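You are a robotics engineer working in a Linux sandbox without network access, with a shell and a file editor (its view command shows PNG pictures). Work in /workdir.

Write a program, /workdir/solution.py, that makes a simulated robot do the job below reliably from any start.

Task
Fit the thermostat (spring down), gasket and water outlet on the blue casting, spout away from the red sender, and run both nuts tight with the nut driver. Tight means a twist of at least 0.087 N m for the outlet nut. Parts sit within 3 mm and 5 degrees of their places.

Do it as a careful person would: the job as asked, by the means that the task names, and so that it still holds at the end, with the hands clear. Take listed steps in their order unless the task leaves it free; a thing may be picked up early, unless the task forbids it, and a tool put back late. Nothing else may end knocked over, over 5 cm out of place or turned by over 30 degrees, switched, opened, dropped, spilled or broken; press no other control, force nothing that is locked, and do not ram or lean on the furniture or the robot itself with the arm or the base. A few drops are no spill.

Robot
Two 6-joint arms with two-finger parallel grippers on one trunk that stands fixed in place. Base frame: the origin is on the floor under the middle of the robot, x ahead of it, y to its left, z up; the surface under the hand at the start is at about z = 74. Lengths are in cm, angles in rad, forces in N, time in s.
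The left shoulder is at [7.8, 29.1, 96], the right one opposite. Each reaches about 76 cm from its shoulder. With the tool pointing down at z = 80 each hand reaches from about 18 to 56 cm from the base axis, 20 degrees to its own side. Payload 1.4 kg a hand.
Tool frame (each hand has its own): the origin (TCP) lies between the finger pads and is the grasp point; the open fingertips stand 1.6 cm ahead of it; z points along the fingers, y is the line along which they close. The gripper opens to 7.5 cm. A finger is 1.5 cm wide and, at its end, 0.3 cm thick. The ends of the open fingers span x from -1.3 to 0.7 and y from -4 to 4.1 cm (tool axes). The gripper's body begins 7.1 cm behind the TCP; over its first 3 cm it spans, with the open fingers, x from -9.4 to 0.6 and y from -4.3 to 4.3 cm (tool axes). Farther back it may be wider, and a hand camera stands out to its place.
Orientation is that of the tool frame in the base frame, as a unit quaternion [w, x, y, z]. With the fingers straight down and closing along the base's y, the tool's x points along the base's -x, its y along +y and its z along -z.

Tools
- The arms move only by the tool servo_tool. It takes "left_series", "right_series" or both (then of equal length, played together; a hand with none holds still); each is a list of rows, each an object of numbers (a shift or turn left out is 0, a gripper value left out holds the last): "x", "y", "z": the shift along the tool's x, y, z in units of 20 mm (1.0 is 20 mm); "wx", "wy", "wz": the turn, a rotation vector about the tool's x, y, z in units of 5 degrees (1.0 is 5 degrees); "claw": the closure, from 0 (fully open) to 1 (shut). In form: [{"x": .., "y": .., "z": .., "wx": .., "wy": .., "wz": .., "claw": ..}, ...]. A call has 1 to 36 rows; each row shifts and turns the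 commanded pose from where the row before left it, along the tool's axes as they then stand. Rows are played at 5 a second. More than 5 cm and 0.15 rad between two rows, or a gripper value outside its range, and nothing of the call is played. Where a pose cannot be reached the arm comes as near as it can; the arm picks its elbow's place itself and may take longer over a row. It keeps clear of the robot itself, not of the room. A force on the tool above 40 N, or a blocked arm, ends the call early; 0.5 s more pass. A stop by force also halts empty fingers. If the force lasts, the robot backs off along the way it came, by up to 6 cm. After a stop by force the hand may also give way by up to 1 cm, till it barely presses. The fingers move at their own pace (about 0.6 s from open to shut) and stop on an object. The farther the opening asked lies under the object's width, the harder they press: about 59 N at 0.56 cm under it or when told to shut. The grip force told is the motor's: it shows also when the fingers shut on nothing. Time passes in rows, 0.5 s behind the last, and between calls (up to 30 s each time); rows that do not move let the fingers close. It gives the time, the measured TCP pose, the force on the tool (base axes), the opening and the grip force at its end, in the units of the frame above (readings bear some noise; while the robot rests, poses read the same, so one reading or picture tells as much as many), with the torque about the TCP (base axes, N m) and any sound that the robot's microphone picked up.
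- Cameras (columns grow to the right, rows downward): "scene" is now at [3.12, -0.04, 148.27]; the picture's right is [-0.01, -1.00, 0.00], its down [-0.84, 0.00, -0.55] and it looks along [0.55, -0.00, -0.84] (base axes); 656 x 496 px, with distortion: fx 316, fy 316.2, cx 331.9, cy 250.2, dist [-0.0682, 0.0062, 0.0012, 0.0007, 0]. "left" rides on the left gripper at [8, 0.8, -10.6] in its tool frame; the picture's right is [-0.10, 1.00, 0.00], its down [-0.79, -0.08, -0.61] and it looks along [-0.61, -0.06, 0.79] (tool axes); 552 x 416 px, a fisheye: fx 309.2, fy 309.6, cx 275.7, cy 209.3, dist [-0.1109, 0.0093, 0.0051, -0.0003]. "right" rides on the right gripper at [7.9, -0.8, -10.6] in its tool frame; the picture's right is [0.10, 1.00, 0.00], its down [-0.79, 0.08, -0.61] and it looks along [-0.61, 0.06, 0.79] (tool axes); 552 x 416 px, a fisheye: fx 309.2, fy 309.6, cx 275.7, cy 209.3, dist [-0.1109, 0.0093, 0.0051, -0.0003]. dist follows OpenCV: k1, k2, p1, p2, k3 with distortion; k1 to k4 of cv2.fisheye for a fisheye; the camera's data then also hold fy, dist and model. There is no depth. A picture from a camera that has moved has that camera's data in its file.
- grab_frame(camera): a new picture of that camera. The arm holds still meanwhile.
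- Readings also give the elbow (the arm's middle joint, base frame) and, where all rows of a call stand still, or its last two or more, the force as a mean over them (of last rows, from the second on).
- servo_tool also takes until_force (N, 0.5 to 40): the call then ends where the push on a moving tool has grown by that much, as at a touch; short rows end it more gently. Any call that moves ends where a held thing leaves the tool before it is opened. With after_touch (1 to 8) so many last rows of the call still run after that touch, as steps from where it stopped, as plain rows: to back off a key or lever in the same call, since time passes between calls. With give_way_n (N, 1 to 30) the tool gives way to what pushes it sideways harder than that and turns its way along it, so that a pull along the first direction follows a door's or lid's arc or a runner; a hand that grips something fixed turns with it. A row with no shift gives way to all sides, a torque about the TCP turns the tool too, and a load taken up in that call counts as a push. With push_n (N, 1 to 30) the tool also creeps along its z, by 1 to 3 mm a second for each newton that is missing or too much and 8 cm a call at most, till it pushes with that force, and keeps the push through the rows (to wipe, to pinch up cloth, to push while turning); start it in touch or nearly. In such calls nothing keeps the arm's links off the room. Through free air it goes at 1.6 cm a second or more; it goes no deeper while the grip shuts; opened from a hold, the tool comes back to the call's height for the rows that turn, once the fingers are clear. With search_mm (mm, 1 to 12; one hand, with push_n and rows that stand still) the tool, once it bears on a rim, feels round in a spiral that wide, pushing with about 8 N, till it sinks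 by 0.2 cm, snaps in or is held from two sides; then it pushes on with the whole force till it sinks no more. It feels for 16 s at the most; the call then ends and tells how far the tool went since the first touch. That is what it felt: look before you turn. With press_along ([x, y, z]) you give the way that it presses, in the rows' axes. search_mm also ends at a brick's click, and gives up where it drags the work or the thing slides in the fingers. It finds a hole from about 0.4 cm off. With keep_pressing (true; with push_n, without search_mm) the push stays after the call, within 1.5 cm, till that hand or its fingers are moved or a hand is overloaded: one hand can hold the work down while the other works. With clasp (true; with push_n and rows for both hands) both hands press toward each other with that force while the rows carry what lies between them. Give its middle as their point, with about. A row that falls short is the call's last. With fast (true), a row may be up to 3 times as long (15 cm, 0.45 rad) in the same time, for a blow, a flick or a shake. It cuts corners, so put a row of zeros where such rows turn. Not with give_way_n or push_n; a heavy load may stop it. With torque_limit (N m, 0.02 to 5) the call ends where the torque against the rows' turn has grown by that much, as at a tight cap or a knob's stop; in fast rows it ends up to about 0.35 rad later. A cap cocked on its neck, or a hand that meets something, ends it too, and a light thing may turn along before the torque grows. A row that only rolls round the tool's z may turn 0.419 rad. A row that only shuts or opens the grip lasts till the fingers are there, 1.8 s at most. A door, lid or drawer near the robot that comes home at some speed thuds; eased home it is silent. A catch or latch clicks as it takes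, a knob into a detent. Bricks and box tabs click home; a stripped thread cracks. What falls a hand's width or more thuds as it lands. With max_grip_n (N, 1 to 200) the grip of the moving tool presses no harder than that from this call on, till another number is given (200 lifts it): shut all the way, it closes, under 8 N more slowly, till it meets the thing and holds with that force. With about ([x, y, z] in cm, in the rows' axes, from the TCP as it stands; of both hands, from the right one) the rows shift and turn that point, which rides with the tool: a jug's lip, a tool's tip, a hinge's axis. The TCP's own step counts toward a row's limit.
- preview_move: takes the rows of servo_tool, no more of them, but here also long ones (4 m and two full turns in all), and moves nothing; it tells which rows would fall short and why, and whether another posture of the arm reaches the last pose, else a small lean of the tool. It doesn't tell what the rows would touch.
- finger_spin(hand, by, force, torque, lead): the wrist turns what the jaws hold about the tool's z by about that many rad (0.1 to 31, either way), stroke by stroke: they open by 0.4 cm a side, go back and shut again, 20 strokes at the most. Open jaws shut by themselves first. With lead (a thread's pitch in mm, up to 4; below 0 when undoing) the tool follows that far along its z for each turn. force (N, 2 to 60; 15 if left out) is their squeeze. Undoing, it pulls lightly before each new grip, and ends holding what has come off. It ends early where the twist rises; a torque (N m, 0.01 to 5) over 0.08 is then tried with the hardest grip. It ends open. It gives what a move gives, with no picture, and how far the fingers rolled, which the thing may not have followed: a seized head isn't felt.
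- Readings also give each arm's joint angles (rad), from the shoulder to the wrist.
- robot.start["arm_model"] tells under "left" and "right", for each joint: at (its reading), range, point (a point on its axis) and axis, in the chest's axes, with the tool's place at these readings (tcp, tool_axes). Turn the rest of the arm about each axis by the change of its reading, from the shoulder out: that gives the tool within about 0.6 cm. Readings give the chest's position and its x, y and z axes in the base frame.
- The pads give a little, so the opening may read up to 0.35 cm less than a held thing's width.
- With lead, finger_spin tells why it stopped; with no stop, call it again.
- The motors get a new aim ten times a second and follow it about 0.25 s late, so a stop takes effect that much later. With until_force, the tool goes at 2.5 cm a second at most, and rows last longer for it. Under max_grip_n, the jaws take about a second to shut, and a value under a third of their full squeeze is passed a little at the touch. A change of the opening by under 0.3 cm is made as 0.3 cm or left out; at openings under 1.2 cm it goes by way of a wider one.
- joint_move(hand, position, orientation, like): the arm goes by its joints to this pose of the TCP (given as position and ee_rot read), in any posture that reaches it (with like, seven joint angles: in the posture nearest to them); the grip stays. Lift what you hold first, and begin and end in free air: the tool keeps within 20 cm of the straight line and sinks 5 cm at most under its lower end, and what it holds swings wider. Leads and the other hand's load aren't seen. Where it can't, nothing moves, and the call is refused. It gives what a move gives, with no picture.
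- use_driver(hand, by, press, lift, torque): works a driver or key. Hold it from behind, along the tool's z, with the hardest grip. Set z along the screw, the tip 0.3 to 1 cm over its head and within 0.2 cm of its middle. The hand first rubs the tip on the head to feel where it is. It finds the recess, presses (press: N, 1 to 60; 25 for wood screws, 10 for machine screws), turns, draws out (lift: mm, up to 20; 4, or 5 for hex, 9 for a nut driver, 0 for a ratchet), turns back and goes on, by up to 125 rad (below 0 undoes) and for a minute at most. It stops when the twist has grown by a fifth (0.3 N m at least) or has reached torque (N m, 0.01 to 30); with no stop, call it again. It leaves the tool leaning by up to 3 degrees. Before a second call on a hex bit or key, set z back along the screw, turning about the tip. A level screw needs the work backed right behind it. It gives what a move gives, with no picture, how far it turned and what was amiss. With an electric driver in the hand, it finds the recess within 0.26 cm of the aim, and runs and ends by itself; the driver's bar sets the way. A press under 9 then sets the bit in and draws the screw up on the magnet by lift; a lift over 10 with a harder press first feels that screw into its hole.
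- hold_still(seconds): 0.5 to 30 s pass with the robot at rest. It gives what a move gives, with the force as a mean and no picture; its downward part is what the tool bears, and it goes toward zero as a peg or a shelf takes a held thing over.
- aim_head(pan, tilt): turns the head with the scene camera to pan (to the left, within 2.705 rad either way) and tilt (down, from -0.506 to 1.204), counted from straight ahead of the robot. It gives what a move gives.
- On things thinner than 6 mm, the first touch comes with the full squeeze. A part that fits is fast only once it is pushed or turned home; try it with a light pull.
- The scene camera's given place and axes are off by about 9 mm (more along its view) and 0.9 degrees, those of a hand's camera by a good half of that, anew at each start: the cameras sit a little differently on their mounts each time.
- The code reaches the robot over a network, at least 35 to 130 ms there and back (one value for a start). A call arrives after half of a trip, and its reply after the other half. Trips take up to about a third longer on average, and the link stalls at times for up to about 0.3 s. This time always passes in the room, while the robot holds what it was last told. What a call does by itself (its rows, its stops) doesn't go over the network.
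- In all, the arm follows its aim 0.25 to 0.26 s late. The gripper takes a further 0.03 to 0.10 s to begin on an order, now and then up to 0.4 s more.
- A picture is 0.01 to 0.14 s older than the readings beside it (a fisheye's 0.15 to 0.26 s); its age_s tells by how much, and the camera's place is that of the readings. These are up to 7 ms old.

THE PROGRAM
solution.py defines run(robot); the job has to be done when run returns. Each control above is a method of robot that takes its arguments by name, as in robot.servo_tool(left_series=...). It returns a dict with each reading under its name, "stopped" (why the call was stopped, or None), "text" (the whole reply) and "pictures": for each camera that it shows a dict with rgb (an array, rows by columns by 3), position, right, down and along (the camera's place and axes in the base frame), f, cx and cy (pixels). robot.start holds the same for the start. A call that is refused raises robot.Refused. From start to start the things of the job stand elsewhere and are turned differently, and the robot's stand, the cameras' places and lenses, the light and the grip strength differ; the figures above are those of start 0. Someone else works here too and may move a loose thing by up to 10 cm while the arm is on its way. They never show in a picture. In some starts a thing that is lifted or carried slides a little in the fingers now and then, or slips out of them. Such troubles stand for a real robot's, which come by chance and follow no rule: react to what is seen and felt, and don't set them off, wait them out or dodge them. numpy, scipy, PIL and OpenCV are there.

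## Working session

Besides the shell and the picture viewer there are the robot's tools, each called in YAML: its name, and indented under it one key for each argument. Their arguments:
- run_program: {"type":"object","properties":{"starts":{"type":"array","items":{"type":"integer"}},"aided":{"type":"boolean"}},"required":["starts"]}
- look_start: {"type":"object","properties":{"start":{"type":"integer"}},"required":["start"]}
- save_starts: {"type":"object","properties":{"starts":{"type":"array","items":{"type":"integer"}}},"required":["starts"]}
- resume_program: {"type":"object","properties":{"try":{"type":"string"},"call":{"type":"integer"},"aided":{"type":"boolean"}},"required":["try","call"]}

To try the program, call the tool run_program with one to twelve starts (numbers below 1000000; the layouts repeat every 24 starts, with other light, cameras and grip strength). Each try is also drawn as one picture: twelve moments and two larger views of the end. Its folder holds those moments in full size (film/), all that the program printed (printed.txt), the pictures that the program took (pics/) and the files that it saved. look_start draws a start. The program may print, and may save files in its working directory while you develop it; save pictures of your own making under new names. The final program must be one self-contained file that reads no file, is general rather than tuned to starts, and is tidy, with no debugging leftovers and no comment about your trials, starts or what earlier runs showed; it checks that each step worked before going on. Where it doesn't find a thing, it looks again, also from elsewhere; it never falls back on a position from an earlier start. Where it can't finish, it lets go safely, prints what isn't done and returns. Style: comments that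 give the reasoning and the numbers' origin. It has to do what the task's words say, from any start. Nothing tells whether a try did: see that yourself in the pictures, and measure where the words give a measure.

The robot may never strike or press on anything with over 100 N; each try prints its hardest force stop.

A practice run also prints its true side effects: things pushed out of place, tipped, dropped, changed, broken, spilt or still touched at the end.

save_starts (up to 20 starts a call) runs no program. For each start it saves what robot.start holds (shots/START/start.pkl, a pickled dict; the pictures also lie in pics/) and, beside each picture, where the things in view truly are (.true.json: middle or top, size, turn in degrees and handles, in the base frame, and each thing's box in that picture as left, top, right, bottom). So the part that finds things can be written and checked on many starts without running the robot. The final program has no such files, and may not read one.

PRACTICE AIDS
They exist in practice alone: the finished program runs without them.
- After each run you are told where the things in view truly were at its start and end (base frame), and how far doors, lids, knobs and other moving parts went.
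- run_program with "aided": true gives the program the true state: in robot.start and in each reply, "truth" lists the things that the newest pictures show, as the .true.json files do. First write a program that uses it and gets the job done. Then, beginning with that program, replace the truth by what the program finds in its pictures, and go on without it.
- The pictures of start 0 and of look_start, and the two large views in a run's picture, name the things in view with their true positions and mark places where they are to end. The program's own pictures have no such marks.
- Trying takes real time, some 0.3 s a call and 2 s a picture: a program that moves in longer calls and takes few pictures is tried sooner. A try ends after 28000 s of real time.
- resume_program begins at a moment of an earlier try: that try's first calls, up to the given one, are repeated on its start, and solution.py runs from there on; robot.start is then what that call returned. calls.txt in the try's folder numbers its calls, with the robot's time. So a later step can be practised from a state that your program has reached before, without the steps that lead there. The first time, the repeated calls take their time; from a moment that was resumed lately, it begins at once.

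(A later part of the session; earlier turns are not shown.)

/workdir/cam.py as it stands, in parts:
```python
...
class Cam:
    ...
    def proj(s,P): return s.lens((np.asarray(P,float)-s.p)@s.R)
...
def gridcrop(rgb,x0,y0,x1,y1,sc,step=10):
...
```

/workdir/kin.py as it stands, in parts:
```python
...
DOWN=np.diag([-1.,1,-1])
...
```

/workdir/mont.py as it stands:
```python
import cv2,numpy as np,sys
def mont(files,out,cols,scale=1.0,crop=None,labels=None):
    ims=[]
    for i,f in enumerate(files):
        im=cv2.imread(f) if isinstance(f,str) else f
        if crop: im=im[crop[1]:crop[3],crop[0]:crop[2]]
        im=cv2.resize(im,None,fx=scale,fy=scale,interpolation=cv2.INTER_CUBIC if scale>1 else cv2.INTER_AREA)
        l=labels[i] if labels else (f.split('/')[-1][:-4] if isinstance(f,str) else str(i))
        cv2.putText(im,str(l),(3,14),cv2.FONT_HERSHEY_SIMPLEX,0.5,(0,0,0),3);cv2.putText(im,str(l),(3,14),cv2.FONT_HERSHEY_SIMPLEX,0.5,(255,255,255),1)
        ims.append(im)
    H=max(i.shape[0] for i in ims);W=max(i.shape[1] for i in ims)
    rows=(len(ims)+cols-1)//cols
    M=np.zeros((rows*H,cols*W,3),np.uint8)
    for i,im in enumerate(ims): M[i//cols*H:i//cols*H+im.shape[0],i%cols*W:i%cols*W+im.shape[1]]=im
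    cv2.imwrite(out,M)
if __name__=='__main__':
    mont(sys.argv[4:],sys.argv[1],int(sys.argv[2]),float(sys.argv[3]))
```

run_program:
  starts: [2]
  aided: true

```text
start 2: the program ran to its end; ended at 130 s after 103 calls; force stops 0; side effects: th driver is still touched; picture: runs/006_start2/film.png
truly, at the start (base frame, cm): brass wax thermostat middle [35.2, -0.1, 75.8], turned 169.0 degrees; outlet gasket middle [56.0, 24.0, 76.4], turned -90.0 degrees; water outlet middle [59.9, -16.4, 79.2], turned -99.0 degrees; outlet nut middle [37.6, 5.0, 74.4], turned 54.0 degrees; outlet nut middle [40.8, -15.0, 75.9], turned 28.0 degrees; stubby nut driver middle [46.0, -27.0, 80.4], turned -90.0 degrees; water jacket casting middle [48.7, 3.0, 79.0], turned -90.0 degrees; thermostat parts board middle [54.5, 2.0, 76.2], turned -90.0 degrees
truly, at the end (base frame, cm): brass wax thermostat middle [35.2, -0.1, 75.8], turned 169.0 degrees; outlet gasket middle [56.0, 24.0, 76.4], turned -90.0 degrees; water outlet middle [59.9, -16.4, 79.2], turned -99.0 degrees; outlet nut middle [37.6, 5.0, 74.4], turned 54.0 degrees; outlet nut middle [40.8, -15.0, 75.9], turned 28.0 degrees; stubby nut driver middle [29.8, -4.4, 91.3], turned -12.0 degrees; water jacket casting middle [48.7, 3.0, 79.0], turned -90.0 degrees; thermostat parts board middle [54.5, 2.0, 76.2], turned -90.0 degrees
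iter [-0.02 -0.29  0.06] [-0.02 -0.29  0.06] [-0.02 -0.39  0.06] [-0.02 -0.39  0.06] [0.18 0.21 0.26]
iter [ 0.71 -2.2  -0.11] [-0.19  1.2  -0.11] [-0.49  0.8  -0.21] [-0.39  0.7  -0.31] [ 0.21 -0.3   0.79]
iter [-1.4   1.63  0.66] [ 0.5   0.03 -0.14] [ 0.6   0.03 -0.14] [ 0.   -0.57 -0.14] [ 0.   -0.57 -0.14]
iter [-0.3   0.85  0.99] [-0.2   0.35  0.49] [ 0.3  -0.55 -0.51] [ 0.3  -0.55 -0.31] [ 0.6   0.15 -0.21]
dither 0.4 1 [ 0.06 -1.52  2.81] [-0.41 -0.03 -0.37] -> [-0.84 -0.12  0.71] [-0.09  0.15  0.04]
dither 0.4 1 [-0.24  0.01 -0.36] [0.23 0.34 0.48] -> [-0.14  0.11 -0.36] [0.16 0.22 0.11]
dither 0.4 1 [ 0.02 -0.26 -0.13] [ 0.07  0.45 -0.3 ] -> [ 0.42 -0.56 -0.13] [-0.09  0.15  0.04]
dither 0.4 2 [ 0.74  0.86 -1.09] [ 0.02 -0.09  0.35] -> [-0.16 -0.04  0.21] [0.11 0.12 0.23]
dither 0.4 2 [-0.02 -0.52 -0.69] [-0.09 -0.09  0.3 ] -> [0.18 0.28 0.71] [-0.02 -0.1  -0.03]
dither 0.4 2 [-1.55  1.67  0.08] [0.3  0.07 0.38] -> [-0.15 -0.43 -0.22] [-0.14  0.05  0.16]
dither 0.8 1 [-1.31 -0.14 -0.5 ] [ 0.03  0.49 -0.06] -> [ 0.19 -0.04  1.3 ] [-0.14  0.05  0.16]
dither 0.8 1 [ 0.61  0.98 -1.41] [0.08 0.13 0.34] -> [ 0.11 -0.22  0.59] [-0.12  0.04  0.05]
dither 0.8 1 [2.05 0.13 0.24] [ 0.1  -0.23  0.38] -> [-0.05 -0.27  0.44] [-0.01  0.01  0.07]
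creep [-0.05 -0.27  0.44]
creep [-0.05 -0.27  0.44]
creep [-0.05 -0.27  0.34]
creep [-0.05 -0.27  0.34]
!! None [27.63 10.22 90.1 ] [28.  9. 90.]
!! None [27.62 10.23 90.05] [28.  9. 90.]
!! None [25.6  41.81 97.25] [25. 42. 98.]
!! None [30.33 -1.98 83.15] [30.97 -1.64 77.6 ]
2.7 59.0
[{'name': 'stubby nut driver', 'centre': [45.8, -27.0, 86.1], 'size': [2.8, 3.2, 9.8], 'yaw': -92.0, 'tilt': 1, 'foot_top_z': [81.1, 91.0]}] [ 45.62 -27.08  88.41]
```

```bash
cd /workdir; cat runs/006_start2/printed.txt | head -30; python3 - <<'E'
import pickle,numpy as np,cv2
from mont import mont
s,L=pickle.load(open('runs/006_start2/log.pkl','rb'))
D={t:r['pictures'][c]['rgb'][::-1,::-1,::-1].copy() for t,c,r,m in L}
g=lambda im:(255*(im/255.)**0.65).astype(np.uint8)
k=['g_side_open','g_side_shut','g_front_shut','g_front_15','g_diag_15','g_far']
mont([g(D[x]) for x in k],'v/a.png',3,1.1,labels=k)
k=['th0','th1','out0','out1','out2','out3','drv_grip','drv_up','drv_side','drv_end']
mont([g(D[x])[40:400,90:460] for x in k],'v/b.png',5,1.05,labels=k)
E
```

```text
iter [-0.02 -0.29  0.06] [-0.02 -0.29  0.06] [-0.02 -0.39  0.06] [-0.02 -0.39  0.06] [0.18 0.21 0.26]
iter [ 0.71 -2.2  -0.11] [-0.19  1.2  -0.11] [-0.49  0.8  -0.21] [-0.39  0.7  -0.31] [ 0.21 -0.3   0.79]
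iter [-1.4   1.63  0.66] [ 0.5   0.03 -0.14] [ 0.6   0.03 -0.14] [ 0.   -0.57 -0.14] [ 0.   -0.57 -0.14]
iter [-0.3   0.85  0.99] [-0.2   0.35  0.49] [ 0.3  -0.55 -0.51] [ 0.3  -0.55 -0.31] [ 0.6   0.15 -0.21]
dither 0.4 1 [ 0.06 -1.52  2.81] [-0.41 -0.03 -0.37] -> [-0.84 -0.12  0.71] [-0.09  0.15  0.04]
dither 0.4 1 [-0.24  0.01 -0.36] [0.23 0.34 0.48] -> [-0.14  0.11 -0.36] [0.16 0.22 0.11]
dither 0.4 1 [ 0.02 -0.26 -0.13] [ 0.07  0.45 -0.3 ] -> [ 0.42 -0.56 -0.13] [-0.09  0.15  0.04]
dither 0.4 2 [ 0.74  0.86 -1.09] [ 0.02 -0.09  0.35] -> [-0.16 -0.04  0.21] [0.11 0.12 0.23]
dither 0.4 2 [-0.02 -0.52 -0.69] [-0.09 -0.09  0.3 ] -> [0.18 0.28 0.71] [-0.02 -0.1  -0.03]
dither 0.4 2 [-1.55  1.67  0.08] [0.3  0.07 0.38] -> [-0.15 -0.43 -0.22] [-0.14  0.05  0.16]
dither 0.8 1 [-1.31 -0.14 -0.5 ] [ 0.03  0.49 -0.06] -> [ 0.19 -0.04  1.3 ] [-0.14  0.05  0.16]
dither 0.8 1 [ 0.61  0.98 -1.41] [0.08 0.13 0.34] -> [ 0.11 -0.22  0.59] [-0.12  0.04  0.05]
dither 0.8 1 [2.05 0.13 0.24] [ 0.1  -0.23  0.38] -> [-0.05 -0.27  0.44] [-0.01  0.01  0.07]
creep [-0.05 -0.27  0.44]
creep [-0.05 -0.27  0.44]
creep [-0.05 -0.27  0.34]
creep [-0.05 -0.27  0.34]
!! None [27.63 10.22 90.1 ] [28.  9. 90.]
!! None [27.62 10.23 90.05] [28.  9. 90.]
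!! None [25.6  41.81 97.25] [25. 42. 98.]
!! None [30.33 -1.98 83.15] [30.97 -1.64 77.6 ]
2.7 59.0
[{'name': 'stubby nut driver', 'centre': [45.8, -27.0, 86.1], 'size': [2.8, 3.2, 9.8], 'yaw': -92.0, 'tilt': 1, 'foot_top_z': [81.1, 91.0]}] [ 45.62 -27.08  88.41]
```

View /workdir/v/a.png

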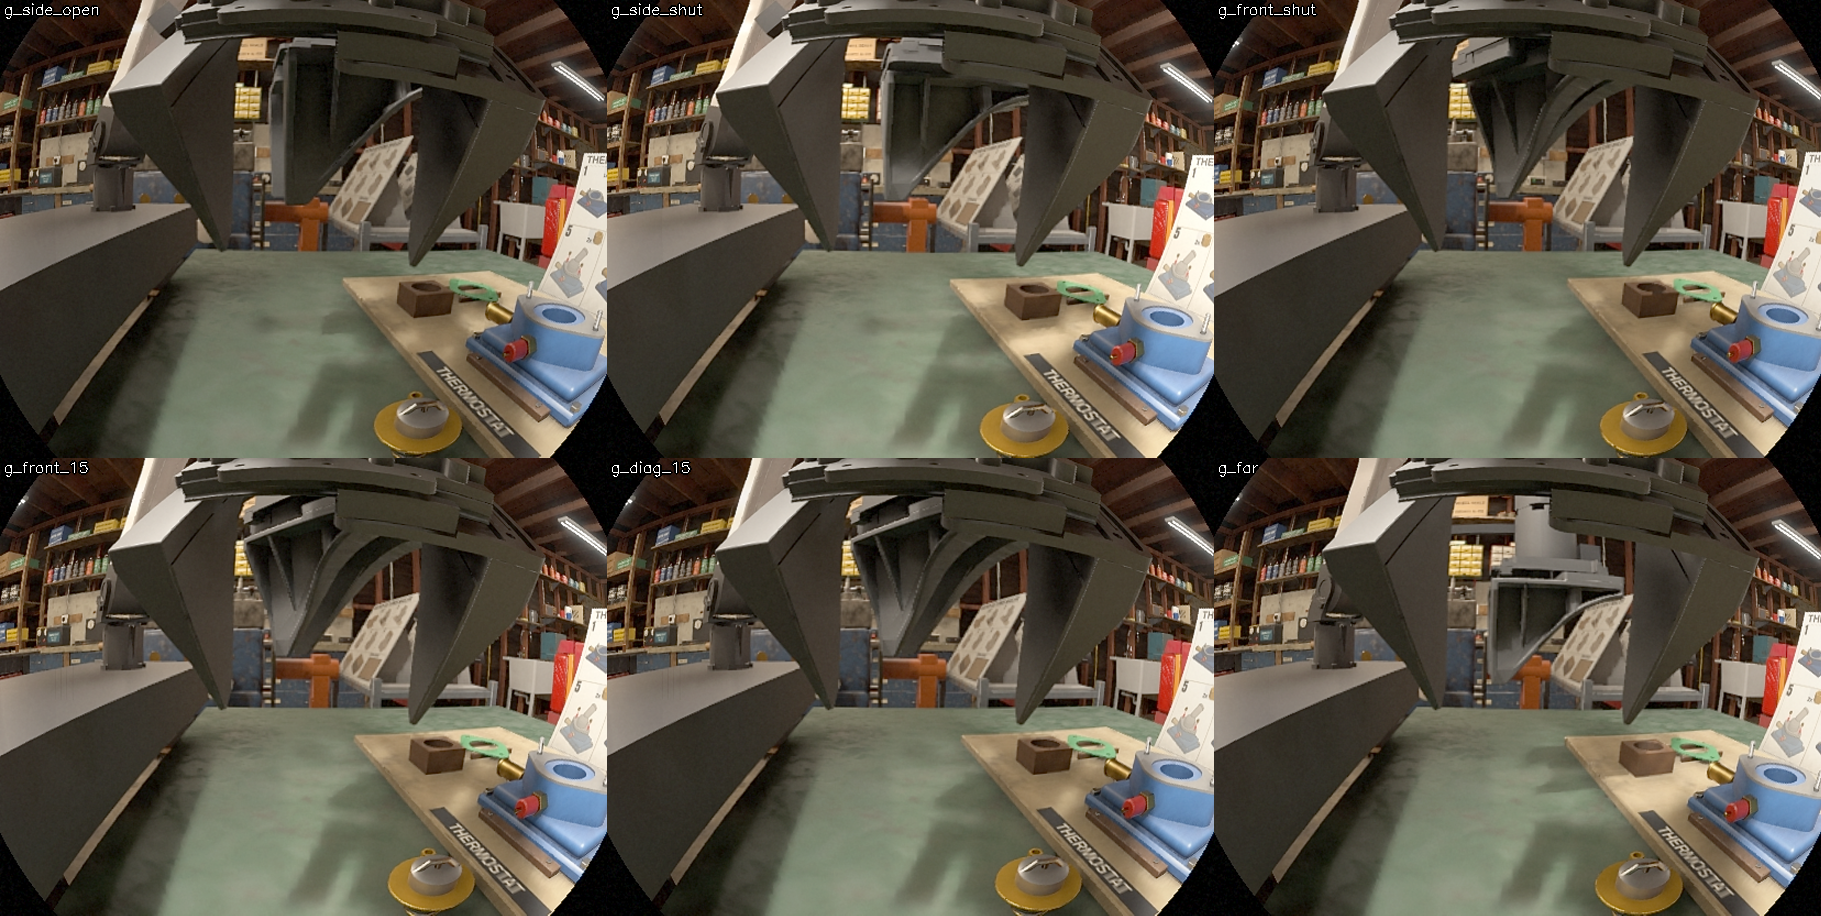

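View /workdir/v/b.png

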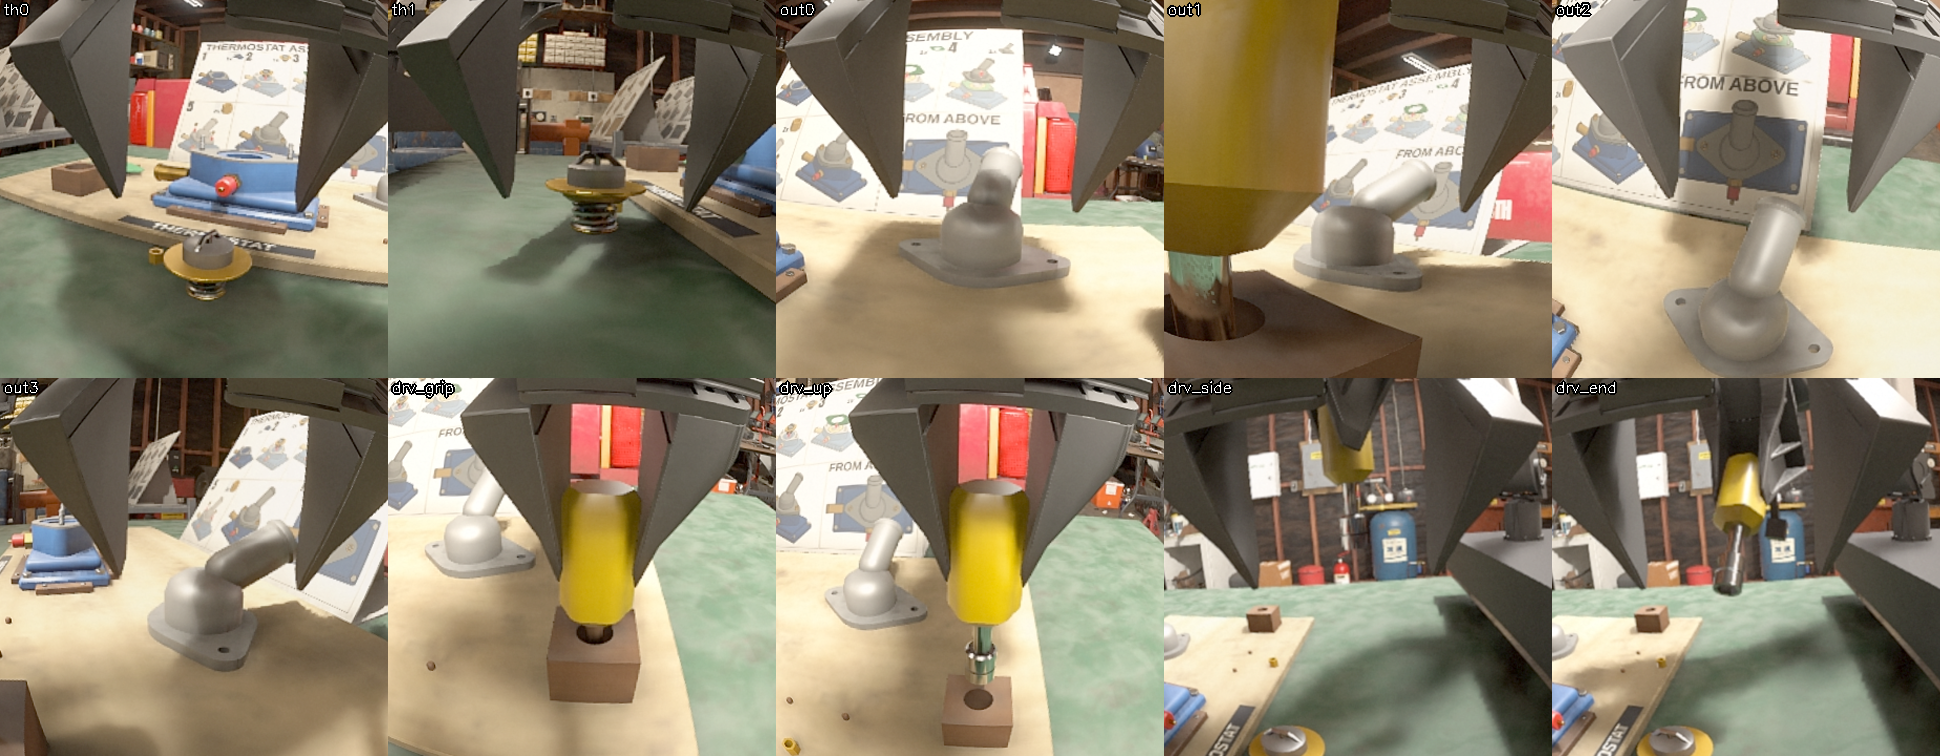

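```bash
cd /workdir; cat > t8.py <<'E'
from edge import *
from mont import mont
s,L=pickle.load(open('runs/006_start2/log.pkl','rb'))
C={t:Cam(r['pictures'][c]) for t,c,r,m in L}; M={t:m for t,c,r,m in L}; TR={t:r['truth'] for t,c,r,m in L}
def plane(c,o,u,v,u0,u1,v0,v1,ppc,gam=.6):
    o,u,v=[np.array(a,float) for a in(o,u,v)]
    us=u0+(np.arange(int((u1-u0)*ppc))+.5)/ppc; vs=v1-(np.arange(int((v1-v0)*ppc))+.5)/ppc
    uv=c.proj(o+us[None,:,None]*u+vs[:,None,None]*v).astype(np.float32)
    im=cv2.remap(c.rgb,uv[...,0],uv[...,1],cv2.INTER_CUBIC)[...,::-1]; im=(255*(im/255.)**gam).astype(np.uint8).copy()
    for a in range(int(np.ceil(u0)),int(u1)+1):
        for b in range(int(np.ceil(v0)),int(v1)+1): cv2.circle(im,(int((a-u0)*ppc),int((v1-b)*ppc)),2 if a or b else 4,(255,255,255) if a and b else (0,0,255),-1)
    return im
def facing(c,o):
    d=np.array(o)-c.p; d[2]=0; d/=np.linalg.norm(d); return np.array([d[1],-d[0],0])
if __name__=='__main__':
    p=M['g_side_shut']['left_position']; print(p,M['g_side_shut']['left_ee_rot'],C['g_side_shut'].p)
    a=plane(C['g_side_shut'],p,[1,0,0],[0,0,1],-3,10,-3,10,45,.45)
    o=[35.2,-0.1,74]; b=plane(C['th1'],o,facing(C['th1'],o),[0,0,1],-4,4,-2,6,72); print(C['th1'].p,C['out3'].p)
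    o=[58.5,-16.2,75.5]; c=plane(C['out3'],o,[np.cos(-.157),np.sin(-.157),0],[0,0,1],-5,8,-3,10,45)
    d=[t for t in TR['drv_side'] if 'driver' in t['name']]; print(d)
    o=d[0]['centre']; e=plane(C['drv_side'],o,facing(C['drv_side'],o),[0,0,1],-5,5,-6.5,3.5,58)
    mont([a,b,c,e],'v/a.png',2)
E
python3 t8.py
```

```text
[28.03, 8.91, 90.1] [0.0, 0.001, 1.0, -0.001] [ 27.31 -13.2   89.97]
[ 32.88 -17.52  79.6 ] [ 50.71 -35.2   85.09]
[{'name': 'stubby nut driver', 'centre': [29.8, -4.7, 94.3], 'size': [2.8, 3.2, 9.8], 'yaw': -62.0, 'tilt': 1, 'foot_top_z': [89.3, 99.2]}]
```

View /workdir/v/a.png

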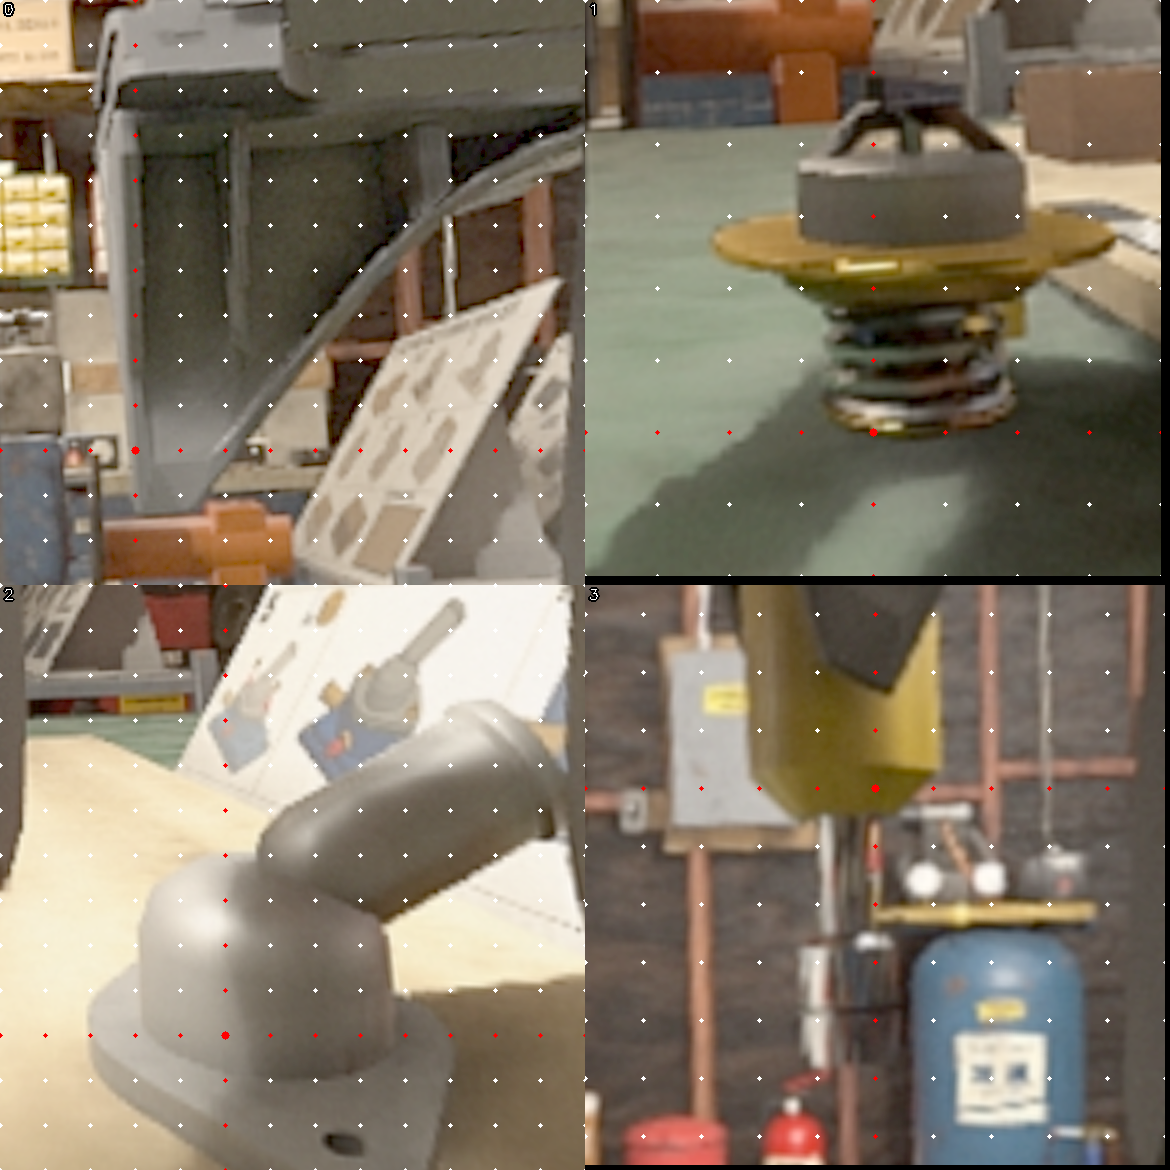

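```bash
cd /workdir; cat > t9.py <<'E'
from t8 import *
g=lambda im:(255*(im/255.)**0.5).astype(np.uint8)
a=gridcrop(g(C['out2'].rgb),40,150,480,400,2.2,20)
b=gridcrop(g(C['own_15'].rgb),170,150,410,400,2.2,20)
mont([a,b],'v/a.png',2)
from kin import DOWN
def tool(m,h):
    q=m[h+'_ee_rot']; return np.array(m[h+'_position']),Rot.from_quat([q[1],q[2],q[3],q[0]]).as_matrix()
c=C['out2'];p,R=tool(M['out2'],'right')
for P in([.7,3.75,1.6],[-.75,3.75,1.6],[.7,-3.75,1.6],[-.75,-3.75,1.6],[.7,3.75,-6],[.7,6.5,-6],[-4,3.75,-3.3],[0,0,0]): print(P,c.proj(p+R@P))
# robot beam
for t in('g_side_open','th1'): print(t,C[t].p)
c=C['g_side_open']
def un(u,v): return [551-u/1.1,415-v/1.1]
print(c.onz([un(5,225),un(195,210)],91.9))
E
python3 t9.py
```

```text
[0.7, 3.75, 1.6] [354.547 181.809]
[-0.75, 3.75, 1.6] [347.802 205.786]
[0.7, -3.75, 1.6] [197.006 168.695]
[-0.75, -3.75, 1.6] [198.214 194.022]
[0.7, 3.75, -6] [398.306 316.649]
[0.7, 6.5, -6] [460.254 309.251]
[-4, 3.75, -3.3] [346.315 323.265]
[0, 0, 0] [275.509 207.513]
g_side_open [ 27.32 -13.31  89.91]
th1 [ 32.88 -17.52  79.6 ]
[[ 39.216 -23.625  91.9  ]
 [ 31.438 -32.723  91.9  ]]
```

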